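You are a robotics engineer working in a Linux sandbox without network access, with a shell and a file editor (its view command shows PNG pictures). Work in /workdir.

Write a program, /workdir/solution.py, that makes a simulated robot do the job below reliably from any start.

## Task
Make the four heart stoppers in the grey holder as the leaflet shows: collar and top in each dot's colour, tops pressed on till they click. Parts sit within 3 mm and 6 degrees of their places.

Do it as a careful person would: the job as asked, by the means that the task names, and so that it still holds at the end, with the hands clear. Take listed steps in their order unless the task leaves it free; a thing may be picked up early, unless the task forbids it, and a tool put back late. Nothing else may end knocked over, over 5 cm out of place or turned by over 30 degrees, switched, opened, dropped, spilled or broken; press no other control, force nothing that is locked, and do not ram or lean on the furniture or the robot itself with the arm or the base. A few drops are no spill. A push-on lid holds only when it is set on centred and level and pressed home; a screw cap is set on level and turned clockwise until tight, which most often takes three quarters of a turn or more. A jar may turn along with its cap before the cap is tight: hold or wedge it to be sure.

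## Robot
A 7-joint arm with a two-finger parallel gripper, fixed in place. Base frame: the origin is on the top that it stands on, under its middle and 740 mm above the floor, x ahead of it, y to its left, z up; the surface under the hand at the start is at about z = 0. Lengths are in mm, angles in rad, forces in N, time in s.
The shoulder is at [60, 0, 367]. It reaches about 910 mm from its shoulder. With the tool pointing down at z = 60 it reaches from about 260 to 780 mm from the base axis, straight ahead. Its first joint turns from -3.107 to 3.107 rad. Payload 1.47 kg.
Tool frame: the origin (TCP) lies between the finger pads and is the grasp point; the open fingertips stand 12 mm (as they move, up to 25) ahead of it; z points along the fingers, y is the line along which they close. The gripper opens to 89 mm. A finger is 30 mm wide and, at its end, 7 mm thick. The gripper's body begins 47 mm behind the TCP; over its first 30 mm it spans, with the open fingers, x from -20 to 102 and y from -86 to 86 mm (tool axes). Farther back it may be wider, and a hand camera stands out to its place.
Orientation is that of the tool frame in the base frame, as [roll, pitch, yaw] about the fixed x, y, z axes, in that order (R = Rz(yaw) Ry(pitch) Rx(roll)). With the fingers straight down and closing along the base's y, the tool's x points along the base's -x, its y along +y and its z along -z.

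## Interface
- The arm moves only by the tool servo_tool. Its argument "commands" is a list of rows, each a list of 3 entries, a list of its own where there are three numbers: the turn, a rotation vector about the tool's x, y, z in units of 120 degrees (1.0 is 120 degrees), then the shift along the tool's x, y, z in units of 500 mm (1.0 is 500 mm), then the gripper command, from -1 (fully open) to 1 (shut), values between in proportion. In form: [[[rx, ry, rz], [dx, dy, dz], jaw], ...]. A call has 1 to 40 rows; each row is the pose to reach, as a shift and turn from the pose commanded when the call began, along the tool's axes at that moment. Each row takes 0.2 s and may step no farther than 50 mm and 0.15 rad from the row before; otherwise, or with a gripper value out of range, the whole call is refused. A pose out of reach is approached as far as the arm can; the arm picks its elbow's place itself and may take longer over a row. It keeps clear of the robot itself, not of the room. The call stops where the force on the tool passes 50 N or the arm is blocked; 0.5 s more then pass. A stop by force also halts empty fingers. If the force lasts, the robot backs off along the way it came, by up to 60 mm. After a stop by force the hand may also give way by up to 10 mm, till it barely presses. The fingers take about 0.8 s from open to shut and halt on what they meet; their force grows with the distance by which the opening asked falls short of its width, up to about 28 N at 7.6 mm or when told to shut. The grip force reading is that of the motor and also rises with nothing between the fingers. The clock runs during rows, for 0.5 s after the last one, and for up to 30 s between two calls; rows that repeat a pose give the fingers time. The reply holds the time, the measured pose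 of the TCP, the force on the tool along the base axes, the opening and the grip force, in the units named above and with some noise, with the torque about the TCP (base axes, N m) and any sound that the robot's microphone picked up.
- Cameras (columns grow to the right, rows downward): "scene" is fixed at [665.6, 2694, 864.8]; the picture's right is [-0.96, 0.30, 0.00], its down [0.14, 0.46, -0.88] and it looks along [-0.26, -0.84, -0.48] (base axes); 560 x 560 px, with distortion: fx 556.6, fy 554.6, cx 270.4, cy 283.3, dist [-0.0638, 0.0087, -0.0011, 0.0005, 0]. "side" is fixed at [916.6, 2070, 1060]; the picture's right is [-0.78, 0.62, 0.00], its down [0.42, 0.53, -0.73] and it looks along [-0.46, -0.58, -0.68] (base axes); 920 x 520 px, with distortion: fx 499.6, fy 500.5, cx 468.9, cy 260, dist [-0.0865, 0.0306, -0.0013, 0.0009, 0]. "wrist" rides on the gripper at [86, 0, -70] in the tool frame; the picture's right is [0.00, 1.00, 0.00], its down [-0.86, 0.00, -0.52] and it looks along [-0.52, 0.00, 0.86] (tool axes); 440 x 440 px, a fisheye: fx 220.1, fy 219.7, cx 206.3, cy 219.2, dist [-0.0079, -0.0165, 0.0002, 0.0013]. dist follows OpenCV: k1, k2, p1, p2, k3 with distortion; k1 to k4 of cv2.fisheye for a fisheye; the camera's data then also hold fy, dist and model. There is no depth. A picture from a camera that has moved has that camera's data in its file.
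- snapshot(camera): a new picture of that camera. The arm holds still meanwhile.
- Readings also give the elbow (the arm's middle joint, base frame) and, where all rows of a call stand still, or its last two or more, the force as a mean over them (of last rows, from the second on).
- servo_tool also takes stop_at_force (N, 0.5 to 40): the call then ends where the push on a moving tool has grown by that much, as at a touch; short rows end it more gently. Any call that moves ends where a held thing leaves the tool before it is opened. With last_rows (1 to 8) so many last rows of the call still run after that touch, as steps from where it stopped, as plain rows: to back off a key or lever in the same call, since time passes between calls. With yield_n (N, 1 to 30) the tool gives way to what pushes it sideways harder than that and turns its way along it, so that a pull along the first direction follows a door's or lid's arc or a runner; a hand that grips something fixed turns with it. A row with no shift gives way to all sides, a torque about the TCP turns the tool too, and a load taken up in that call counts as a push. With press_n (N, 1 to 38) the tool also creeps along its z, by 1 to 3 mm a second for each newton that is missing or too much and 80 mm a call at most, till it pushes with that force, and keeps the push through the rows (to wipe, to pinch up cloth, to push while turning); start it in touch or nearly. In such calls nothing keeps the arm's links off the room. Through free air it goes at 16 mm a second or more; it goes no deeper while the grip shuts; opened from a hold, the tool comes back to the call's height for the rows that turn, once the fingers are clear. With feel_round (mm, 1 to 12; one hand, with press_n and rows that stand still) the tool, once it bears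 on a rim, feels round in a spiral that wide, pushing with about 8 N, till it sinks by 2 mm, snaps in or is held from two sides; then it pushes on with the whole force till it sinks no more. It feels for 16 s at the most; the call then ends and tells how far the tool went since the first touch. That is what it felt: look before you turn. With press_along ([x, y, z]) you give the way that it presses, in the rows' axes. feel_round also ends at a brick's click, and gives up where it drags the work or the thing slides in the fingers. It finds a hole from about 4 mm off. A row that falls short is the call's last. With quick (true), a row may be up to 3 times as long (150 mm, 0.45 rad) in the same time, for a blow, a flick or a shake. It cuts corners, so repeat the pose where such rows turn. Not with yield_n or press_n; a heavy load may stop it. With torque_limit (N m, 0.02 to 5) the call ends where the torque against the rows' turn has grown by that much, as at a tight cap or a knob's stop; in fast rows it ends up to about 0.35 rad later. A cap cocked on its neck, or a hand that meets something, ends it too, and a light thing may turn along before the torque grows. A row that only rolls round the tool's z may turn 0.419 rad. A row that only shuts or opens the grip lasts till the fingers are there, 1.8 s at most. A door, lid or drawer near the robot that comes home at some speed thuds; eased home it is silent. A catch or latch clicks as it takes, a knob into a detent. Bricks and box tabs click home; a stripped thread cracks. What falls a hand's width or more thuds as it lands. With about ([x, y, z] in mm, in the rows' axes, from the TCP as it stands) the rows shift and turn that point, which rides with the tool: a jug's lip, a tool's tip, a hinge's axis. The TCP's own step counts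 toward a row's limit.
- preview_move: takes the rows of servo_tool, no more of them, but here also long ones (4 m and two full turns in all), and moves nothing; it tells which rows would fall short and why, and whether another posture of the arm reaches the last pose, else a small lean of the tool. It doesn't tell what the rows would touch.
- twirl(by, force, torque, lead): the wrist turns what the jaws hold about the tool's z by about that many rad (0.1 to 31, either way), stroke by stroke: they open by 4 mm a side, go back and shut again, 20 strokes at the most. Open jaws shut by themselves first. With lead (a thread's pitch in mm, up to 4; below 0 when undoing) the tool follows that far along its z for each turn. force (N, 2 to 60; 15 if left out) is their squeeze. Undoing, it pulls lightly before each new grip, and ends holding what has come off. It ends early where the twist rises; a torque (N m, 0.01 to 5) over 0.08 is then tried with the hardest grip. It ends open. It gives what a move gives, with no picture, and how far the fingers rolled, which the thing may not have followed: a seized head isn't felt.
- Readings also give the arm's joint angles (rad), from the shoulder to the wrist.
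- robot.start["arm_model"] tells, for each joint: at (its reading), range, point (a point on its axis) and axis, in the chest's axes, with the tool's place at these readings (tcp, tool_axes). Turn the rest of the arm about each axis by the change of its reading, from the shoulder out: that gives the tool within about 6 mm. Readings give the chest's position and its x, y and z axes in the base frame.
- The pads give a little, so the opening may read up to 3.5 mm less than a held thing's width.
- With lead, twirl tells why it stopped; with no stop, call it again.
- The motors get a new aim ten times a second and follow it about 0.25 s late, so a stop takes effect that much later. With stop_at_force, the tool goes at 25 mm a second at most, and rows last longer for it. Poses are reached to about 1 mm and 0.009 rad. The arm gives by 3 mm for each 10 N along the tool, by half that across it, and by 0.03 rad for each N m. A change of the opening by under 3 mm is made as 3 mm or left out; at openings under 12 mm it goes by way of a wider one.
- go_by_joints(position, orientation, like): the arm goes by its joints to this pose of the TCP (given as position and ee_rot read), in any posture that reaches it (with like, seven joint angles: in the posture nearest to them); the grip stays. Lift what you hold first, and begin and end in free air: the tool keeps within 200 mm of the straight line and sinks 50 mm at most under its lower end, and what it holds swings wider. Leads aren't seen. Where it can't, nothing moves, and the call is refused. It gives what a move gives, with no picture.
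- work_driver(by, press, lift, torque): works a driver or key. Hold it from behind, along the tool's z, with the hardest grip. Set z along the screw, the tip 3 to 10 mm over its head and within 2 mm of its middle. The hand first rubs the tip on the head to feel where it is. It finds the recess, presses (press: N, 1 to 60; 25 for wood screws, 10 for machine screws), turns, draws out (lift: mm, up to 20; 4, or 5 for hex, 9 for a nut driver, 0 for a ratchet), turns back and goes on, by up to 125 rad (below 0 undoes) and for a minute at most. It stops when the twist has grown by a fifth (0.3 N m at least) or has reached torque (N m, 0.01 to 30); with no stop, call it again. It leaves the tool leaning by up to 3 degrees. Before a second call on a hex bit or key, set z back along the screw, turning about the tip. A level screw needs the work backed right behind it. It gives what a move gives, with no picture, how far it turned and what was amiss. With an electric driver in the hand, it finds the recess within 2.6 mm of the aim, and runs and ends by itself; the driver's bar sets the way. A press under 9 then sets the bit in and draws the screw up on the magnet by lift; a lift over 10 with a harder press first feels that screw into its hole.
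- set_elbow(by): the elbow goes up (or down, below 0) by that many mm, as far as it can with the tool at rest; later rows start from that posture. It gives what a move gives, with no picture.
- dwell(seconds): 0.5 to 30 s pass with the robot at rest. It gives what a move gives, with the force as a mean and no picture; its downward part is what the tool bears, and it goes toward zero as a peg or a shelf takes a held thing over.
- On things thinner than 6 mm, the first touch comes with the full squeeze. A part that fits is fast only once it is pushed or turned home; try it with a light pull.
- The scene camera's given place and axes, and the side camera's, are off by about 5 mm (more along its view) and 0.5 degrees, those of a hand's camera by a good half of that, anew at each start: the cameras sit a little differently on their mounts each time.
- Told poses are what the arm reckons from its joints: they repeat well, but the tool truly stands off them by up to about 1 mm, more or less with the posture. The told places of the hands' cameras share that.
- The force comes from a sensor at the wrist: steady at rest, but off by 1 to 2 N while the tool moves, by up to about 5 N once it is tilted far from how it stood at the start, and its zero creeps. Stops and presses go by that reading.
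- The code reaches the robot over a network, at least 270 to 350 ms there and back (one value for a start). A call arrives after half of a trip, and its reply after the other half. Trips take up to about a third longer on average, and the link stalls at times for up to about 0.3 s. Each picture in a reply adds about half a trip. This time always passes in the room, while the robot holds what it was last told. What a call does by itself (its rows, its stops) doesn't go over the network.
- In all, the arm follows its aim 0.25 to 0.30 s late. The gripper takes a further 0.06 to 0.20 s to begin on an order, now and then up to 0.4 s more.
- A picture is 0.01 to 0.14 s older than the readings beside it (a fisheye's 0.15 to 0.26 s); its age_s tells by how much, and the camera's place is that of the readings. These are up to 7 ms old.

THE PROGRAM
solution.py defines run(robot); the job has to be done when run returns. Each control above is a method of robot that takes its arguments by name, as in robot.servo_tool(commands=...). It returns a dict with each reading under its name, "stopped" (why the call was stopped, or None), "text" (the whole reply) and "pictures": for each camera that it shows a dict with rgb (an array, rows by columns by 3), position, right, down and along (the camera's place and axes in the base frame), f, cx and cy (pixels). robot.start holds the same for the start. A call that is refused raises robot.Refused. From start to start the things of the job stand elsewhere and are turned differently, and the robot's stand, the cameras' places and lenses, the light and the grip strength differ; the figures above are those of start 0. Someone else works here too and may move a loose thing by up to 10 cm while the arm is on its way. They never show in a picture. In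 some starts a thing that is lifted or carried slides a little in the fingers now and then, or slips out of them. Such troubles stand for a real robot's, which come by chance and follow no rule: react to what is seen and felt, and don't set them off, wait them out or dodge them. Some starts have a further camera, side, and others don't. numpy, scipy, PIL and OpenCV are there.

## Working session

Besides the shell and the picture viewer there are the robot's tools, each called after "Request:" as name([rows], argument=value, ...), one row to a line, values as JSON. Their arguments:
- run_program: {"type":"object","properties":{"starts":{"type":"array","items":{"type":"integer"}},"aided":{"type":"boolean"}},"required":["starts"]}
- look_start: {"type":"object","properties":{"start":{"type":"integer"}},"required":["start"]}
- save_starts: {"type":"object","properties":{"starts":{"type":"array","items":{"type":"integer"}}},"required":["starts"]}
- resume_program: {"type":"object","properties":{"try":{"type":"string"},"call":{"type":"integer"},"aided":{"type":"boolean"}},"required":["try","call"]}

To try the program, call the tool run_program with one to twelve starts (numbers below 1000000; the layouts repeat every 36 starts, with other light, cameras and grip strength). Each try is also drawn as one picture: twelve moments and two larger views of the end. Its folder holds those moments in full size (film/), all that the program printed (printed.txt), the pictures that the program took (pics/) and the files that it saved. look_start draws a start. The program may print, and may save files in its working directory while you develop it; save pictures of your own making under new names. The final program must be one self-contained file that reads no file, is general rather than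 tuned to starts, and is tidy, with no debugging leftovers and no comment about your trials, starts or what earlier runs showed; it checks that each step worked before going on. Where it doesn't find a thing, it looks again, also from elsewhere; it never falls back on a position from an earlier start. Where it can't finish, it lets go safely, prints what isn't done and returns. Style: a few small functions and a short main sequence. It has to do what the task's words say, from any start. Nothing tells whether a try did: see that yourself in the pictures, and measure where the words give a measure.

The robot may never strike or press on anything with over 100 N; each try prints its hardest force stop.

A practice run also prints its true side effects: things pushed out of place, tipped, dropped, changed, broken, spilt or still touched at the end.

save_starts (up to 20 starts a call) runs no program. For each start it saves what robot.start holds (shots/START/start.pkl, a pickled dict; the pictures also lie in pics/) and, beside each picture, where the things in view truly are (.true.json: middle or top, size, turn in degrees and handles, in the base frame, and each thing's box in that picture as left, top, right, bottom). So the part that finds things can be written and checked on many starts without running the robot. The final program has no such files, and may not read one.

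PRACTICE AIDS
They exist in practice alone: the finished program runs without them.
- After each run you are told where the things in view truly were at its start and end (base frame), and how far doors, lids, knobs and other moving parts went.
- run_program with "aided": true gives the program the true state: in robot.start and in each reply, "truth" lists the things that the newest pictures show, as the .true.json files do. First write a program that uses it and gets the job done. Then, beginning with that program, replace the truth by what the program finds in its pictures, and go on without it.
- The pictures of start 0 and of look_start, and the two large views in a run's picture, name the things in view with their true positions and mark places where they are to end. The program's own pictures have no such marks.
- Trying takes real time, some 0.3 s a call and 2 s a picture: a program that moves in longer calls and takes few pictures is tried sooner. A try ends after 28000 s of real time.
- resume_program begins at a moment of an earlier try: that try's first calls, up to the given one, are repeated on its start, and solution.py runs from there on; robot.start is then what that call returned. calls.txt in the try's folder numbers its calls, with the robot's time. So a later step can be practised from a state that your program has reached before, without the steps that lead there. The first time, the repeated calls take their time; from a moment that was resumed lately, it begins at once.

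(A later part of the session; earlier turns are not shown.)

```bash
cd /workdir && cat src/p1.py src/p4.py
```

```text
"""Makes the four heart stoppers in the grey holder: stoppers, then collars, then tops.

Lengths are in mm, poses are 4 x 4 matrices in the base frame, and most functions take whole arrays of them.
"""
import itertools
from contextlib import suppress
from dataclasses import dataclass, replace

import cv2
import numpy as np
from numpy.linalg import inv, norm
from scipy import ndimage
from scipy.optimize import least_squares
from scipy.spatial import ConvexHull
from scipy.spatial.transform import Rotation

X, Y, Z = np.eye(3)
COLOURS = ("red", "yellow", "teal", "purple")
DICE = np.random.default_rng(0)


class Setback(Exception):
    """A step did not work; it may be tried again."""


class NoWay(Setback):
    """The arm has not set out, because it can't get past what is in between."""


# ---------------------------------------------------------------- poses

def shift(vector):
    vector = np.asarray(vector, float)
    pose = np.tile(np.eye(4), vector.shape[:-1] + (1, 1))
    pose[..., :3, 3] = vector
    return pose


def turn(vector, degrees=1.0):
    """The turn about a unit vector by so many degrees, or by a rotation vector given in degrees."""
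    vector = np.multiply.outer(np.radians(degrees), vector)
    pose = shift(0 * vector)
    pose[..., :3, :3] = Rotation.from_rotvec(vector.reshape(-1, 3)).as_matrix().reshape(vector.shape + (3,))
    return pose


def moved(pose, points):
    return points @ pose[..., :3, :3].swapaxes(-1, -2) + pose[..., None, :3, 3]


def where(pose):
    return pose[..., :3, 3]


def bearing(vector):
    return np.degrees(np.arctan2(vector[..., 1], vector[..., 0]))


def lean(pose):
    """How many degrees the z axis of a pose is off the vertical."""
    return np.degrees(np.arccos(np.clip(pose[..., 2, 2], -1, 1)))


def grid(*axes):
    return np.array(list(itertools.product(*axes)), float)


DOWN = turn(Y, 180)


# ---------------------------------------------------------------- shapes of things

WAYS = np.array([way / norm(way) for way in grid(*[range(-2, 3)] * 3) if abs(way).max() == 2])


class Solid:
    """A convex piece of a thing, with the look that it has in a picture and its edges cut into short strokes."""

    def __init__(self, look, *points):
        self.look, self.points = look, np.vstack(points)
        self.reach = (self.points @ WAYS.T).max(0)
        self.low, self.high = self.points.min(0), self.points.max(0)
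        hull, strokes, sides = ConvexHull(self.points), [], []
        self.planes, length = hull.equations, max(6, norm(self.high - self.low) / 25)
        for face, corner in itertools.product(range(len(self.planes)), range(3)):
            planes = self.planes[[face, hull.neighbors[face, corner]]]
            start, end = self.points[np.sort(np.delete(hull.simplices[face], corner))]
            if np.cross(planes[0, :3], planes[1, :3]) @ (end - start) > 1e-6:
                cuts = np.linspace(start, end, int(norm(end - start) / length) + 2)
                strokes += zip(cuts, cuts[1:])
                sides += [planes] * (len(cuts) - 1)
        self.strokes, self.sides = np.array(strokes), np.array(sides)
        self.sharp = (self.sides[:, 0, :3] * self.sides[:, 1, :3]).sum(1) < 0.5


def box(x, y, z):
    return grid(x, y, z)


def rod(radius, z, x=0, y=0):
    circle = radius * turn(Z, np.arange(0, 360, 18))[:, :3, 0]
    return np.vstack([circle + [x, y, level] for level in z])


HOLES = grid([-93, -31, 31, 93], [6], [40])
DOTS = grid([-93, -31, 31, 93], [-23], [40])
LOBES = [moved(turn(X, 90), rod(14.5, (-9, 9), x, 34.5)) for x in (-9.5, 9.5)]
# The arm also keeps out of the wall behind the leaflet, and of the leaflets and kits of the work places beside it.
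WALL = Solid(None, box((-2000, 2000), (195, 500), (0, 1500)))
NEIGHBOURS = [*[Solid(None, box(x, (0, 190), [0]), box(x, (130, 190), [270])) for x in ((-2000, -520), (520, 2000))],
              Solid(None, box((-2000, -600), (-340, 0), (0, 50))), Solid(None, box((640, 2000), (-380, 0), (0, 130)))]
SHAPES = {
    "stopper": [Solid("steel", rod(13, (34, 48))), Solid("steel", rod(4, (48, 72))),
                Solid("dark", rod(7.3, [11]), rod(9.5, [28])), Solid(None, rod(5, [0]), rod(9.5, [34]))],
    "collar": [Solid("own", rod(15, (0, 12)))],
    "top": [Solid("own", *LOBES, box((-9.5, 9.5), (-9, 9), [14])),
            Solid("neck", rod(11, (0, 14))), Solid("dark", rod(4, (0, 0.1)))],
    "holder": [Solid("plain", box((-126, 126), (-37, 37), (0, 40))),
               Solid("grey", box((-126, 126), (-37, 37), (39.9, 40))),
               *[Solid("dark", rod(10, (39.9, 40), x, y)) for x, y, _ in HOLES],
               *[Solid("any", rod(7.5, (39.9, 40), x, y)) for x, y, _ in DOTS]],
    "block": [Solid("wood", box((-50, 50), (-54, 54), (0, 38))),
              *[Solid("dark", rod(10.5, (37.9, 38), x, y)) for x, y in grid((-29, 29), (-32, 32))]],
    "board": [Solid("wood", box((-64, 64), (-70, 70), (0, 16))),
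              *[Solid(None, rod(3.5, (16, 27), x, y)) for x, y in grid((-41, 41), (-46, 46))]],
    "leaflet": [Solid("grey", box((-210, 210), (0, 1), [0]), box((-210, 210), (150, 152), [265])),
                Solid(None, box((-213, 213), (-4, 190), [0]), box((-213, 213), (146, 190), [270])),
                WALL, *NEIGHBOURS],
    "clutter": [Solid(None, rod(50, (0, 45)))],
    "stand": [Solid("plain", box((-135, 137), (-127, 212), (70, 100))), Solid("plain", rod(100, (0, 70), 0, 40)),
              Solid("plain", rod(68, (100, 430), 60)), Solid(None, rod(70, (100, 1200), -100, 172))],
}
MIDDLE = dict.fromkeys(SHAPES, 0) | {"stopper": 41, "collar": 6, "top": 24.5, "holder": 20, "block": 19, "board": 8}
SEAT_HEIGHT = {"stopper": 6, "collar": 54, "top": 66}


@dataclass(eq=False)
class Thing:
    """Its pose is that of the middle of its underside, with z up as it stands when in use."""
    kind: str
    colour: str
    pose: np.ndarray
    slot: int = None
    sureness: float = 0
    shown: float = 0

    def __str__(self):
        return f"{self.colour} {self.kind}" if self.colour else self.kind

    @property
    def middle(self):
        return where(self.pose @ shift(MIDDLE[self.kind] * Z))

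    @property
    def balls(self):
        """Points all over it."""
        return as_balls(moved(self.pose, np.vstack([solid.points[::3] for solid in SHAPES[self.kind]])))

    @property
    def upright(self):
        return bool(lean(self.pose) < 30)


def seat(kind, slot):
    """The pose on the holder where a part belongs."""
    return shift(HOLES[slot] * [1, 1, 0] + SEAT_HEIGHT[kind] * Z)


def clearance(balls, things, enough=30):
    """The least gap between the things and each set of balls (x, y, z, radius)."""
    flat = balls.reshape(-1, 4).T.copy()
    gaps = np.full(flat.shape[1], float(enough))
    for thing in things:
        solids = SHAPES[thing.kind]
        corners = moved(thing.pose, np.vstack([solid.points for solid in solids]))[..., None]
        outside = np.maximum(corners.min(0) - flat[:3], flat[:3] - corners.max(0)).max(0)
        close = np.flatnonzero(outside < flat[3] + enough)
        local = thing.pose[:3, :3].T @ (flat[:3, close] - thing.pose[:3, 3:])
        for solid in solids:
            near = np.maximum(solid.low[:, None] - local, local - solid.high[:, None]).max(0) < flat[3, close] + enough
            found = (WAYS @ local[:, near] - solid.reach[:, None]).max(0) - flat[3, close[near]]
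            gaps[close[near]] = np.minimum(gaps[close[near]], found)
    return gaps.reshape(balls.shape[:-1]).min(-1)


def as_balls(centres, radii=0):
    return np.concatenate([centres, np.broadcast_to(radii, centres.shape[:-1])[..., None]], -1)


def moved_balls(pose, balls):
    return as_balls(moved(pose, balls[:, :3]), balls[:, 3])


# ---------------------------------------------------------------- pictures

def ramp(value, low, high):
    return np.clip((value - low) / (high - low), 0, 1).astype(np.float32)


def blur(picture, sigma):
    return cv2.GaussianBlur(picture, (0, 0), sigma)


def slopes(picture):
    return [cv2.Sobel(picture, cv2.CV_32F, *order, scale=1 / 8) for order in ((1, 0), (0, 1))]


def sample(picture, pixels):
    """A picture's values at any number of pixels, 0 outside it."""
    padded = np.resize(pixels.astype(np.float32), (len(pixels) // 1000 + 1, 1000, 2))
    return cv2.remap(picture, padded, None, cv2.INTER_LINEAR).reshape((-1,) + picture.shape[2:])[:len(pixels)]


def looks(logs):
    """How much each pixel has each look, 0 to 1, by its colour against that of the table."""
    red, green, blue = blur(logs, 0.6).transpose(2, 0, 1)
    u, v, light = red - green, green - blue, logs.mean(2)
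    plain = (abs(u - 0.07) < 0.13) & (abs(v - 0.2) < 0.2) & (light > 3.8)
    u, v, light = u - np.median(u[plain]), v - np.median(v[plain]), light - np.median(light[plain])

    def wedge(first, last):
        first, last = np.radians([first, last])
        return np.minimum(v * np.cos(first) - u * np.sin(first), u * np.sin(last) - v * np.cos(last))

    maps = {"red": ramp(wedge(-42, 55), 0.06, 0.25), "yellow": ramp(wedge(66, 150), 0.05, 0.2),
            "teal": ramp(wedge(130, 230), 0.1, 0.4), "purple": ramp(wedge(-98, -32), 0.04, 0.22),
            "wood": ramp(wedge(35, 74), 0.02, 0.06) * ramp(u, 0.5, 0.35), "grey": ramp(v + 0.3 * u, 0.15, -0.15),
            "dark": ramp(light, -0.6, -1.6) * ramp(np.hypot(u, v), 0.6, 0.3)}
    maps["neck"], maps["any"] = maps["wood"], np.maximum.reduce([maps[colour] for colour in COLOURS])
    maps["table"] = ramp(abs(u - 0.3 * v), 0.07, 0.04) * ramp(light, -1.2, -0.9)
    return maps


def edges(logs):
    """The strength of the edge at each pixel, as a vector at twice its angle so that both of its senses agree."""
    across, down = slopes(blur(logs, 0.6))
    double = np.stack([(across ** 2 - down ** 2).mean(2), (2 * across * down).mean(2)], 2)
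    strength = norm(double, axis=2, keepdims=True) ** 0.5 + 1e-6
    return double / strength / (strength + 0.05)


class View:
    """A picture of the hand camera, where it was taken from, and which of its pixels show the room."""

    def __init__(self, picture, tool, gap, mount):
        self.told, self.tool, self.gap, self.mount = shift(picture["position"]), tool, gap, mount
        axes = np.transpose([picture["right"], picture["down"], picture["along"]])
        self.told[:3, :3] = Rotation.from_matrix(axes).as_matrix()
        self.focal, self.centre = np.array([picture["f"], picture["fy"]]), np.array([picture["cx"], picture["cy"]])
        self.warp = np.poly1d([*picture["dist"][::-1], 1])
        logs = np.log(picture["rgb"].astype(np.float32) + 6)
        self.maps, self.edges = looks(logs), edges(logs)
        self.maps["busy"] = norm(self.edges, axis=2)
        self.open = self.beside_hand(logs.shape[:2])

    @property
    def pose(self):
        return self.told @ self.mount

    def project(self, points):
        """Pixels of points that are given in the camera's frame."""
        off = np.hypot(points[..., 0], points[..., 1]) + 1e-6
        angle = np.arctan2(off, points[..., 2])
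        return points[..., :2] * (angle * self.warp(angle ** 2) / off)[..., None] * self.focal + self.centre

    def pixels(self, points):
        return self.project(moved(inv(self.pose), points))

    def scale(self, point):
        """About how many pixels a mm takes up at a point."""
        return self.focal[0] / norm(point - where(self.pose))

    def beside_hand(self, size):
        mask = cv2.circle(np.zeros(size, np.uint8), self.centre.astype(int), int(1.08 * self.focal[0]), 1, -1)
        mask[int(self.pixels(where(self.tool @ shift(-32 * Z))[None])[0, 1]):] = 0
        for finger in np.split(finger_balls(self.gap), 2):
            pixels = self.pixels(moved(self.tool, finger[:, :3])).astype(np.int32)
            cv2.fillConvexPoly(mask, cv2.convexHull(pixels[finger[:, 3] == 0]), 0)
            for pixel in pixels[finger[:, 3] > 0]:
                cv2.circle(mask, pixel, int(self.focal[0] / 6), 0, -1)
        return cv2.erode(mask, np.ones((7, 7), np.uint8))

    def outline(self, solid, poses, creases=False):
        """The strokes of a solid that show at poses in the camera's frame: pose and stroke numbers, ends, senses."""
        eyes = inv(poses)[:, :, 3]
        first, second = eyes @ solid.sides[:, 0].T > 0, eyes @ solid.sides[:, 1].T > 0
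        which, stroke = np.nonzero((first != second) | (first & solid.sharp & creases))
        ends = moved(poses, solid.strokes.reshape(-1, 3)).reshape(len(poses), -1, 2, 3)[which, stroke]
        return which, stroke, self.project(ends), first[which, stroke] * 1.0 - second[which, stroke]

    def unhidden(self, things, target=None):
        """The pixels that are free of the hand and of the things, or of those that may stand before a target point."""
        mask = np.ones_like(self.open)
        for thing in things:
            local = inv(self.pose) @ thing.pose
            for solid in SHAPES[thing.kind]:
                if solid.look is None:
                    continue
                if target is not None:
                    spot, eye = moved(inv(thing.pose), np.array([target, where(self.pose)])) @ WAYS.T - solid.reach
                    if ((spot > 0) & (eye > 0)).any():
                        continue
                ends = self.outline(solid, local[None])[2]
                hub = self.project(moved(local, solid.points).mean(0))
                for stroke in ends[norm(ends - self.centre, axis=2).max(1) < 3 * self.focal[0]]:
                    cv2.fillConvexPoly(mask, np.vstack([stroke, hub]).round().astype(np.int32), 0)
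        return (cv2.erode(mask, np.ones((3, 3), np.uint8)) * self.open).astype(np.float32)


# ---------------------------------------------------------------- fitting shapes to pictures

EDGES = {"steel": 2, "neck": 2, "own": 0.8}
TABLE = grid(range(-300, 1000, 4), range(-800, 900, 4), [0]).reshape(325, 425, 3)


def exposed(solid, others, eye):
    """Which strokes of a solid the other solids of the same thing leave in sight of an eye."""
    middles = solid.strokes.mean(1)
    rays = (eye - middles) / norm(eye - middles, axis=1, keepdims=True)
    free = np.ones(len(middles), bool)
    for other in others:
        height, rate = middles @ other.planes[:, :3].T + other.planes[:, 3], rays @ other.planes[:, :3].T + 1e-9
        enter, leave = np.where(rate < 0, -height / rate, -1).max(1), np.where(rate > 0, -height / rate, 1e9).min(1)
        free &= leave - np.maximum(enter, 0) < 1.5
    return free


class Witness:
    """What one view says of poses of a thing: how many pixels of its outline it bears out, and how many it shows."""

    def __init__(self, view, thing, things, reach):
        self.view, self.scale = view, view.scale(thing.middle)
        self.solids = [solid for solid in SHAPES[thing.kind] if solid.look]
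        pixels = view.pixels(moved(thing.pose, np.vstack([solid.points for solid in self.solids])))
        pixels, margin = pixels.clip(0, view.open.shape[::-1]), 8 + reach * self.scale
        self.corner, far = (pixels.min(0) - margin).clip(0).astype(int), (pixels.max(0) + margin).astype(int)
        window = np.s_[self.corner[1]:far[1], self.corner[0]:far[0]]
        self.mask = view.unhidden(things, None if thing.kind == "holder" else thing.middle)[window]
        shades = {name: shade[window] for name, shade in view.maps.items()}
        shades["own"] = shades.get(thing.colour)
        if thing.kind == "top":
            marbled = np.maximum(shades["own"], shades["any"] * ramp(blur(shades["own"], 6 * self.scale), 0.02, 0.15))
            shades["own"] = cv2.morphologyEx(marbled, cv2.MORPH_CLOSE, np.ones((3, 3)))
        self.sharp = {}
        for look in {solid.look for solid in self.solids}:
            layers = [*slopes(shades.get(look, 0 * self.mask)), view.edges[window] * EDGES.get(look, 0.4)]
            self.sharp[look] = np.dstack(layers) * self.mask[..., None]

    def focus(self, pose, slack):
        """Gets ready for poses near this one that are off by about the slack."""
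        sigma, eye = max(0.6, slack * self.scale), where(inv(pose) @ self.view.pose)
        gains = np.repeat([2.5 * np.hypot(sigma, 1), max(1, sigma) ** 0.5], 2).astype(np.float32)
        self.fields = {look: blur(field, sigma) * gains for look, field in self.sharp.items()}
        self.free = [exposed(solid, set(self.solids) - {solid}, eye) for solid in self.solids]

    def __call__(self, poses):
        borne, seen = np.zeros((2, len(poses)))
        for solid, free in zip(self.solids, self.free):
            which, stroke, ends, sense = self.view.outline(solid, poses, solid.look in EDGES)
            middles, (x, y) = (ends[:, 0] + ends[:, 1]) / 2 - self.corner, (ends[:, 1] - ends[:, 0]).T * free[stroke]
            length, field = np.hypot(x, y) + 1e-6, sample(self.fields[solid.look], middles).T
            gain = sense * (y * field[0] - x * field[1]) + ((y * y - x * x) * field[2] - 2 * x * y * field[3]) / length
            borne += np.bincount(which, gain, len(poses))
            seen += np.bincount(which, length * sample(self.mask, middles), len(poses))
        return np.array([borne, seen])


def evolve(merit, crowd, spread, rounds, size=70, kept=10):
    """Breeds a crowd of parameter vectors toward high merit; gives the best few, the very best first."""
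    for step in range(rounds):
        best = crowd[np.argsort(-merit(crowd))[:kept]]
        a, b, c = best[DICE.integers(len(best), size=(3, size))]
        crossed = a + (b - c) * DICE.choice([0, 0.6], (size, 1))
        crowd = np.vstack([best, crossed + DICE.normal(size=a.shape) * spread * 0.7 ** step])
    return best


def varied(thing, changes):
    """The thing's pose changed about its middle: shifts along x, y and z, leans about x and y, and a turn about z."""
    turns = turn(Z, changes[:, 5]) @ turn(changes[:, 3:] * [1, 1, 0])
    return shift(thing.middle + changes[:, :3]) @ turns @ shift(-thing.middle) @ thing.pose


def telling(views, thing, count):
    """The views that show the place of a thing best."""
    near = thing.middle + grid(*[(-1, 0, 1)] * 3) * (SHAPES[thing.kind][0].high[0] + 5)
    worth = np.array([sample(view.open, view.pixels(near)).mean() * view.scale(thing.middle) for view in views])
    return [views[index] for index in np.argsort(-worth)[:count] if worth[index] > 0]


def fit(guess, views, things, span):
    """The thing where the views bear it out best, within about a span of changes from a guess, and how sure that is."""
    span, size = np.array(span, float), norm(SHAPES[guess.kind][0].high - SHAPES[guess.kind][0].low)
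    witnesses = [Witness(view, guess, things, 2 * span[:3].max() + size / 4) for view in views]

    def support(changes):
        poses = varied(guess, changes)
        return sum((witness(inv(witness.view.pose) @ poses) for witness in witnesses), np.zeros((2, len(poses))))

    crowd, slack = np.vstack([np.zeros(6), DICE.uniform(-span, span, (150, 6))]), min(span[:3].max() / 4, size / 16)
    spread = np.minimum(span / 2, np.repeat([slack, np.degrees(4 * slack / size)], 3))
    for scale in (1, 0.4, 0.15):
        for witness in witnesses:
            witness.focus(varied(guess, crowd[:1])[0], slack * scale)
        crowd = evolve(lambda changes: support(changes)[0], crowd, spread * scale, 2 + np.count_nonzero(span))
    borne, seen = support(crowd[:1])[:, 0]
    return replace(guess, pose=varied(guess, crowd[:1])[0], sureness=borne / (seen + 50), shown=seen)


def overhead(views, things, look, height):
    """A map of the table with the mean of a look over the views, for points at a height that no known thing hides."""
    total, points = np.zeros((TABLE[..., 0].size, 2)), TABLE.reshape(-1, 3) + height * Z
    for view in views:
        mask, far = view.unhidden(things), norm(points - where(view.pose), axis=1)
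        near = far < 800
        values = sample(np.dstack([view.maps[look] * mask, mask]), view.pixels(points[near]))
        total[near] += values * (400 / far[near, None]) ** 2
    return (total[:, 0] / (total[:, 1] + 0.15)).reshape(TABLE.shape[:2]).astype(np.float32)


def blobs(picture, radius, allowed, count):
    """The places of the strongest blobs of about a radius in a map of the table."""
    strength = blur(picture, radius / 6) - blur(picture, radius / 2.5)
    peaks = (strength == ndimage.maximum_filter(strength, int(radius / 2) + 1)) & (strength > 0.01) & allowed
    return TABLE[peaks][np.argsort(-strength[peaks])[:count]]
```

```bash
cd /workdir && cat src/p5.py src/p7.py
```

```text
# ---------------------------------------------------------------- finding things

SURE = {"holder": 0.3, "leaflet": 0.21, "block": 0.5, "board": 0.4, "stopper": 0.47, "collar": 0.58, "top": 0.5}
BEYOND_DOUBT = SURE | {"stopper": 0.52, "collar": 0.63, "top": 0.75}


def votes(marks, allowed, count):
    """The poses on the table that gather most from marks: each a map, and the places on the thing where it counts."""
    best, angles = np.full(TABLE.shape[:2], -np.inf), np.zeros(TABLE.shape[:2])
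    for angle in range(0, 360, 3):
        tally = sum(np.roll(picture, -cell[:2], (0, 1)) for picture, places in marks
                    for cell in (moved(turn(Z, angle), places) / 4).round().astype(int))
        best, angles = np.maximum(best, tally), np.where(tally > best, angle, angles)
    peaks = (best == ndimage.maximum_filter(best, 25)) & allowed
    return (shift(TABLE[peaks]) @ turn(Z, angles[peaks]))[np.argsort(-best[peaks])[:count]]


def surest(things):
    return sorted(things, key=lambda thing: -thing.sureness)


def ranked(sought, guesses, views, things, count=4):
    """Things fitted from guesses (a pose and a span) to so many views each, the surest first."""
    guesses = [(replace(sought, pose=pose), span) for pose, span in guesses]
    return surest(fit(guess, telling(views, guess, count), things, span) for guess, span in guesses)


def rim_marks(picture, kind):
    """Marks for a look that lies just inside the rim of a thing's top and not just outside."""
    size = SHAPES[kind][0].high
    rim = np.array([way for way in grid(*[np.linspace(-1, 1, 5)] * 2, [0]) if abs(way).max() == 1])
    return [(picture, rim * (size - 8)), (-picture, rim * (size + 12))]


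def find_holder(sought, views, things, allowed):
    """The holder, by its grey top with a row of dark holes and one of coloured dots; the parts in it go along."""
    loose, found = [thing for thing in things if thing.slot is None], []
    grey, dark, coloured = (overhead(views, loose, look, 40) for look in ("grey", "dark", "any"))
    marks = [(np.clip(blur(picture, 1) - blur(picture, 4), 0, 0.3), places)
             for picture, places in ((dark, HOLES), (coloured, DOTS))]
    for pose in votes(marks + rim_marks(grey / 8, "holder"), allowed, 2):
        for pose in pose @ FLIPS:
            riders = [replace(part, pose=pose @ seat(part.kind, part.slot)) for part in things if part not in loose]
            found += ranked(sought, [(pose, (6, 6, 0, 0, 0, 3))], views, loose + riders)
    return surest(found)


def find_leaflet(sought, views, things, allowed):
    """The leaflet that faces the robot, by the step from table to paper along its foot and the print behind that."""
    def facing(pose):
        return moved(inv(pose), SHOULDER[None])[0, 1] < -180 and (norm(TABLE[allowed] - where(pose), axis=1) < 60).any()

    grey, table, coloured = (overhead(views, things, look, 0) for look in ("grey", "table", "any"))
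    paper = blur((grey - np.median(grey[table > 0.7])) * ramp(table, 0.4, 0.7), 1.5)
    printed, line = np.minimum(blur(coloured, 8), 0.05), np.arange(-200, 201, 25)
    marks = [(paper, grid(line, [12], [0])), (-paper, grid(line, [-12], [0])), (printed, grid(line, [90], [0]))]
    guesses = [(pose, (70, 70, 0, 0, 0, 5)) for pose in votes(marks, allowed, 10) if facing(pose)][:5]
    poses = [found.pose for found in ranked(sought, guesses, views, things, 8) if facing(found.pose)]
    return ranked(sought, [(pose, (15, 15, 0, 0, 0, 2)) for pose in poses[:2]], views, things, 8)


def find_wood(sought, views, things, allowed):
    """The drilled block or the peg board."""
    wood = overhead(views, things, "wood", SHAPES[sought.kind][0].high[2])
    poses = [pose @ turn(Z, angle) for pose in votes(rim_marks(wood, sought.kind), allowed, 2) for angle in (0, 90)]
    return ranked(sought, [(pose, (8, 8, 0, 0, 0, 6)) for pose in poses], views, things)


def patches(sought, views, things, allowed, look, height, radius, count):
    """Poses on the level of the sought thing, under the best round patches of a look at a height over that level."""
    picture = overhead(views, things, look, sought.pose[2, 3] + height)
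    return shift(blobs(picture, radius, allowed, count)) @ sought.pose


def colour_amounts(views, points, things=()):
    """How much of each colour the views show at each of the points, where the things don't hide them."""
    shown = [(view.maps, view.unhidden(things, points.mean(0)), view.pixels(points)) for view in views]
    return {colour: sum(sample(maps[colour] * mask, pixels) for maps, mask, pixels in shown) for colour in COLOURS}


def main_colour(top, views, things):
    """The colour that most of a top has; its veins have others."""
    body = moved(top.pose, grid(range(-16, 17, 4), (-6, 0, 6), range(24, 45, 4)))
    amounts = colour_amounts(telling(views, top, 4), body, things)
    return max(COLOURS, key=lambda colour: np.sum(amounts[colour]))


def find_tops(sought, views, things, allowed):
    """Tops where there is a patch of their colour: lying or leaning, on edge, on the neck, on a peg or on the lobes."""
    tall, found = [thing for thing in things if thing.kind not in ("board", "collar")], []
    lying = shift(19 * Z) @ SPINS[::3] @ turn(X, 93) @ shift(-31 * Z)
    on_edge = shift(22 * Z) @ SPINS[::3] @ turn(Y, 68) @ shift(-31 * Z)
    rests = [(pose, (9, 9, 10, 20, 20, 22)) for pose in lying] + [(pose, (9, 9, 0, 0, 0, 22)) for pose in on_edge]
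    rests += [(spin @ pose, (10, 10, 0, 0, 0, 45))
              for pose in (np.eye(4), shift(16 * Z), shift(49 * Z) @ DOWN) for spin in SPINS[:12:6]]
    for place in patches(sought, views, tall, allowed, sought.colour, 24, 24, 12):
        fitted = ranked(sought, [(place @ pose, span) for pose, span in rests], views, things)
        found += [top for top in fitted[:3] if main_colour(top, views, things) == sought.colour]
        if any(top.sureness > BEYOND_DOUBT["top"] for top in found):
            break
    return surest(found)


def find_collars(sought, views, things, allowed):
    """Collars that lie flat where there is a patch of their colour, or else lean or stand on edge there."""
    places = patches(sought, views, things, allowed, sought.colour, 8, 15, 3)
    found = ranked(sought, [(place, (8, 8, 0, 0, 0, 0)) for place in places], views, things)
    if found and found[0].sureness > SURE["collar"]:
        return found
    tipped = [(place @ shift(rise * Z) @ spin @ turn(X, tilt) @ shift(-6 * Z), (8, 8, 3, 15, 15, 25))
              for place in places for rise, tilt in ((12, 25), (15, 90)) for spin in SPINS[::4]]
    return surest(found + ranked(sought, tipped, views, things))


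def stripes(stopper, views):
    """How much darker the views show the three rings of a stopper than the steel between them."""
    heights, contrasts = np.arange(9.5, 31, 3.5)[:, None], [0]
    for view in views:
        side = turn(Z, bearing(where(inv(stopper.pose) @ view.pose)))
        pixels = view.pixels(moved(stopper.pose @ side, heights * Z + (5 + heights / 7.5) * X))
        dark = sample(view.maps["dark"], pixels) * sample(view.open, pixels).min()
        contrasts.append(np.mean(dark[1::2] - np.maximum(dark[:-1:2], dark[2::2])))
    return np.mean(np.sort(contrasts)[-2:])


def find_stoppers(sought, views, things, allowed):
    """Stoppers that stand or lie where there are edges and black rings that no known thing accounts for."""
    if not sought.pose[2, 3]:
        allowed = allowed & (blur(overhead(views, things, "table", 0), 8) > 0.3)
    guesses = [(place, (12, 12, 0, 0, 0, 0)) for place in patches(sought, views, things, allowed, "busy", 36, 20, 24)]
    lying = SPINS[::3] @ shift(9.5 * Z) @ turn(X, 77) @ shift(-20 * Z)
    for place in patches(sought, views, things, allowed, "busy", 12, 12, 8):
        guesses += [(pose, (6, 6, 0, 0, 0, 22)) for pose in place @ lying]
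    found = ranked(sought, guesses, views, things, 5)
    for stopper in found:
        stopper.sureness += stripes(stopper, telling(views, stopper, 5)) / 2
    return surest(found)


def dot_pixel(view, holder, place):
    """Where a view shows the middle of the coloured dot near a place on the holder; NaN unless it shows it whole."""
    disc = grid(*[np.arange(-14, 14.1, 0.5)] * 2, [0])
    disc = disc[norm(disc, axis=1) < 14]
    for _ in range(4):
        pixels = view.pixels(moved(holder.pose, place + disc))
        weights = sample(view.maps["any"], pixels) + 1e-6
        place = place + weights @ disc / weights.sum()
    in_sight = sample(view.open, pixels).min() > 0 and norm(pixels - view.centre, axis=1).max() < 200
    whole = in_sight and 0.15 < weights.mean() < 0.55
    return view.pixels(moved(holder.pose, place[None]))[0] if whole else np.full(2, np.nan)


def calibrate(views, holder):
    """Corrects the camera's mount, and the holder's pose with it, from views of the dots from all sides."""
    def corrected(changes):
        return shift(changes[:3]) @ turn(changes[3:6]), holder.pose @ shift([*changes[6:8], 0]) @ turn(Z, changes[8])

    def misses(changes):
        mount, pose = corrected(changes)
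        shown = [view.project(moved(inv(view.pose @ mount) @ pose, DOTS)) for view in views]
        return np.hstack([np.nan_to_num(shown - seen).ravel(), changes[:6] * np.repeat([0.04, 0.4], 3)])

    views = [view for view in views if norm(where(view.pose) - holder.middle) < 470]
    seen = np.array([[dot_pixel(view, holder, dot) for dot in DOTS] for view in views])
    result = least_squares(misses, np.zeros(9), loss="soft_l1", f_scale=0.2)
    mount, holder.pose = corrected(result.x)
    views[0].mount[:] = views[0].mount @ mount


def dot_colours(views, holder):
    """The colour of the dot at each hole."""
    amounts = colour_amounts(views, moved(holder.pose, DOTS))
    return max(itertools.permutations(COLOURS),
               key=lambda order: sum(amounts[colour][slot] for slot, colour in enumerate(order)))


# ---------------------------------------------------------------- keeping track of the table

FINDERS = {"holder": find_holder, "leaflet": find_leaflet, "block": find_wood, "board": find_wood,
           "collar": find_collars, "top": find_tops, "stopper": find_stoppers}
LOOKOUTS = np.array([turn(Z, way) @ turn(Y, tilt) @ turn(Z, spin) @ DOWN @ shift(-height / np.cos(np.radians(tilt)) * Z)
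                     for way in range(0, 360, 45) for tilt in (0, 20, 40)
                     for height in (140, 200) for spin in range(0, 360, 60)])


def ring(radius, height, bearings, side):
    """Tool poses on a ring round the shoulder, the camera looking along it."""
    return shift(SHOULDER) @ turn(Z, np.array(bearings)) @ shift([radius, 0, height]) @ turn(Z, 90 * side) @ DOWN


def distinct(things):
    """The things without those that stand at the place of an earlier one."""
    return [thing for count, thing in enumerate(things)
            if all(norm(thing.middle - other.middle) > 30 for other in things[:count])]


class Scene:
    """Where the things are, and the pictures taken since the last of them was moved."""

    def __init__(self, arm):
        self.arm, self.views, self.things = arm, [], [Thing("stand", None, np.eye(4))]
        self.holder, self.colours, self.spots, self.inland = None, None, None, None
        self.missed, self.pressed, self.stale = [], set(), True
        self.rounds = itertools.cycle([(600, 1), (580, -1), (640, 1), (500, -1), (520, 1), (660, -1)])

    def loose(self, kind):
        return [thing for thing in self.things if thing.kind == kind and thing.slot is None]

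    def seated(self, kind):
        return {thing.slot: thing for thing in self.things if thing.kind == kind and thing.slot is not None}

    @property
    def due(self):
        """The kind of part whose turn it is in the leaflet's order, or None when all are in."""
        return next((kind for kind in SEAT_HEIGHT if len(self.seated(kind)) < 4), None)

    def others(self, part):
        return [thing for thing in self.things if thing is not part]

    def look(self):
        self.views.append(self.arm.look())
        return self.views[-1]

    def rate_lookouts(self, poses):
        costs, joints = postures(self.arm, poses, poses, self.things)
        return np.where(clearance(moved_balls(poses, self.arm.balls()), self.things) > 20, costs, np.inf), joints

    def tour(self, poses):
        """Looks from each of the poses that can be reached."""
        for pose in poses:
            costs, joints = self.rate_lookouts(pose[None])
            if np.isfinite(costs[0]):
                with suppress(NoWay):
                    self.arm.travel(pose, joints[0], self.things)
                    self.look()

    def inspect(self, point, along=0 * Z):
        """Looks at a point from nearby, from two new sides; if a line is given, by preference along that."""
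        poses = shift(point) @ LOOKOUTS
        eyes, enough = where(poses @ shift(CAMERA)) - point, len(self.views) + 2
        distances, rays = norm(eyes, axis=1), point + eyes[:, None] * np.linspace(0.3, 1, 15)[:, None]
        poor = distances / 40 - 6 * abs(eyes @ along) / distances + 10 * (clearance(as_balls(rays), self.things) < 10)
        for _ in range(8):
            costs = self.rate_lookouts(poses)[0] + poor
            for view in self.views:
                costs += 5 * np.exp(-(norm(point + eyes - where(view.pose), axis=1) / 110) ** 2)
            self.tour(poses[[costs.argmin()]])
            if len(self.views) == enough:
                return

    def candidates(self, kind, colour, region, support):
        """What may be things of a kind in a region of the table map, on the table itself or on a support."""
        size = SHAPES[support.kind][0].high if support else 0 * Z
        if support:
            region = region & (abs(moved(inv(support.pose), TABLE)) <= size).all(2)
        found = FINDERS[kind](Thing(kind, colour, shift(size * Z)), self.views, self.others(support), region)
        leaflets = self.loose("leaflet") if kind in SEAT_HEIGHT else []
        return [thing for thing in found if clearance(thing.balls, leaflets) > -10]

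    def trust(self, thing):
        """How sure it is that a thing is there, less a little for each time that one like it proved not to be."""
        misses = sum(str(other) == str(thing) and norm(other.middle - thing.middle) < 30 for other in self.missed)
        return thing.sureness - 0.08 * misses

    def search(self, kind, colour=None, count=1, looks=0, near=None):
        """Up to so many things of a kind that the pictures show for sure, with a few closer looks at doubtful ones."""
        region = norm(TABLE - SHOULDER, axis=2) < 920
        if near is not None:
            region &= norm((TABLE - near)[..., :2], axis=2) < 40
        elif self.holder:
            region &= norm(TABLE - self.holder.middle, axis=2) < (460 if kind == "leaflet" else 600)
        supports = self.loose("holder") + self.loose("block") + self.loose("board") if kind in SEAT_HEIGHT else []
        for left in range(looks, -1, -1):
            found = distinct(self.candidates(kind, colour, region, None))
            look_first = found and left == looks > 0
            if sum(self.trust(thing) > BEYOND_DOUBT[kind] for thing in found) < count and not look_first:
                found += [thing for support in supports for thing in self.candidates(kind, colour, region, support)]
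            found = distinct(sorted(found, key=self.trust, reverse=True))[:count]
            doubtful = [thing for thing in found if self.trust(thing) < BEYOND_DOUBT[kind]]
            if not (left and doubtful):
                break
            for thing in doubtful:
                self.inspect(thing.middle)
        return [thing for thing in found if thing.sureness > SURE[kind]]

    def set_holder(self, holder):
        """Takes a new pose of the holder, and moves the parts in it along."""
        for part in self.things:
            if part.slot is not None:
                part.pose = holder.pose @ inv(self.holder.pose) @ part.pose
        self.things, self.holder = self.others(self.holder) + [holder], holder

    def overview(self):
        """Looks round from high up, one way and if need be the other, till the holder and the leaflet are known."""
        here = bearing(where(self.arm.pose) - SHOULDER)
        side, self.views = -np.sign(here) or 1, []
        for way in (side, -side):
            poses = ring(360, 330, [here, *way * np.arange(-112.5, 113, 25)], way)
            if self.holder and way == side:
                poses = poses[norm(where(poses) - self.holder.middle, axis=1) < 600]
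            self.tour(poses)
            here, leaflets = bearing(where(self.arm.pose) - SHOULDER), self.loose("leaflet")
            self.things = [thing for thing in self.things if thing.kind == "stand" or thing.slot is not None]
            holders = self.search("holder")
            for holder in holders:
                self.set_holder(holder)
            self.things += self.search("leaflet") or leaflets
            if holders and self.loose("leaflet"):
                return
        raise Setback("the holder and the leaflet are not both in sight")

    def check_seats(self):
        """Looks at the holder from four sides, and notes which parts sit in it."""
        sides = turn(Z, bearing(self.holder.middle - SHOULDER) + np.array([45, 135, 225, 315]))
        self.tour(shift(self.holder.middle + 150 * Z) @ sides @ DOWN @ shift(-30 * X))
        if not self.colours:
            calibrate(self.views, self.holder)
            self.colours = dot_colours(telling(self.views, self.holder, 4), self.holder)
        self.set_holder(self.refit(self.holder, telling(self.views, self.holder, 4), 2))
        for slot, colour in enumerate(self.colours):
            stack = [part for part in self.things if part.slot == slot]
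            if stack and not self.sits(stack[-1], 0.6):
                self.things.remove(stack.pop())
                self.pressed.discard(slot)
            for kind in list(SEAT_HEIGHT)[len(stack):][:1]:
                part = Thing(kind, None if kind == "stopper" else colour, self.holder.pose @ seat(kind, slot), slot)
                self.things += [part] * self.sits(part, 1)

    def sits(self, part, strictness):
        """Whether the pictures show a part at its seat."""
        span = (1.5, 1.5, 2, 0, 0, 4 if part.kind == "top" else 0)
        found = fit(part, telling(self.views, part, 4), self.others(part), span)
        return bool(found.sureness > strictness * SURE[part.kind] and norm(found.middle - part.middle) < 6)

    def survey(self):
        """Finds everything anew; it looks harder for the kind whose turn it is."""
        self.overview()
        self.check_seats()
        radius, side = next(self.rounds)
        self.tour(ring(radius, 250, bearing(self.holder.middle - SHOULDER) + np.arange(-60, 61, 20), side))
        for leaflet in self.loose("leaflet"):
            leaflet.pose = self.refit(leaflet, telling(self.views, leaflet, 8), 15).pose
        for kind in ("block", "board"):
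            self.things += self.search(kind)
        for kind, colour in itertools.product(("collar", "top"), COLOURS):
            if self.colours.index(colour) not in self.seated(kind):
                self.things += self.search(kind, colour, looks=2)
        if len(self.seated("stopper")) < 4:
            self.things += self.search("stopper", count=4 - len(self.seated("stopper")), looks=3)
        self.map_table()
        self.stale = False

    def map_table(self):
        """Notes coloured clutter that is none of the known things, and bare spots with their way to the edge."""
        apart = np.all([norm((TABLE - thing.middle)[..., :2], axis=2) > 110 for thing in self.things], 0)
        coloured = overhead(self.views, self.things, "any", 25)
        table = blur(overhead(self.views, self.things, "table", 0), 1.5) > 0.6
        clutter = blobs(coloured, 30, apart & (blur(coloured, 2) > 0.3), 8)
        self.things += [Thing("clutter", None, shift(place)) for place in clutter]
        handy = ndimage.minimum_filter(table, 27) & (abs(norm(TABLE - SHOULDER, axis=2) - 455) < 165)
        inland = 4 * ndimage.distance_transform_edt(ndimage.binary_closing(table, np.ones((3, 3)), 27))
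        self.spots, self.inland = (picture[::8, ::8][handy[::8, ::8]] for picture in (TABLE, inland))

    def free_spots(self, part):
        """A few roomy places on the table, near the holder and the part and far from the edge, with their costs."""
        balls = as_balls(self.spots[:, None] + 5 * Z)
        shunned = self.loose("stand") + self.missed[-1:] * self.stale
        room = np.minimum(clearance(balls, self.others(part), 100), clearance(balls, shunned, 200) - 100)
        costs = norm(self.spots - self.holder.middle, axis=1) + norm(self.spots - part.middle, axis=1) / 3 - 8 * room
        risks, chosen = np.maximum(220 - self.inland, 0) / 40, []
        for index in np.argsort(costs + 200 * risks):
            if room[index] > 50 and len(chosen) < 8 and all(norm(self.spots[chosen] - self.spots[index], axis=1) > 70):
                chosen.append(index)
        return self.spots[chosen], risks[chosen]

    def refit(self, thing, views, shifts):
        """The thing as the views show it near where it is thought to be."""
        turns = {"holder": 1.5, "leaflet": 2, "top": 8}.get(thing.kind, 0 if thing.upright else 8)
        held = [self.arm.load] if self.arm.load else []
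        return fit(thing, views, self.others(thing) + held, (shifts, shifts, 0, 0, 0, turns))

    def miss(self, thing, how="is no longer where it was"):
        self.missed.append(replace(thing))
        return Setback(f"the {thing} {how}")

    def confirm(self, thing, shifts):
        """The thing as the newest picture shows it; it has to be there."""
        found = self.refit(thing, self.views[-1:], shifts)
        if found.sureness < 0.7 * SURE[thing.kind]:
            raise self.miss(thing)
        return found

    def check_around(self, point):
        """Makes sure that nothing that the newest picture shows well near a point has been moved."""
        view = self.views[-1]
        for thing in self.things:
            near = thing.kind in SURE and thing.slot is None and norm(thing.middle - point) < 220
            shown = norm(view.pixels(thing.middle[None]) - view.centre) < 0.8 * view.focal[0]
            doubted = any(norm(thing.middle - other.middle) < 8 for other in self.missed)
            if near and shown and not doubted:
                found = self.refit(thing, [view], 3)
                if found.shown > 100 and found.sureness < 0.4 * SURE[thing.kind]:
                    raise self.miss(thing)
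```

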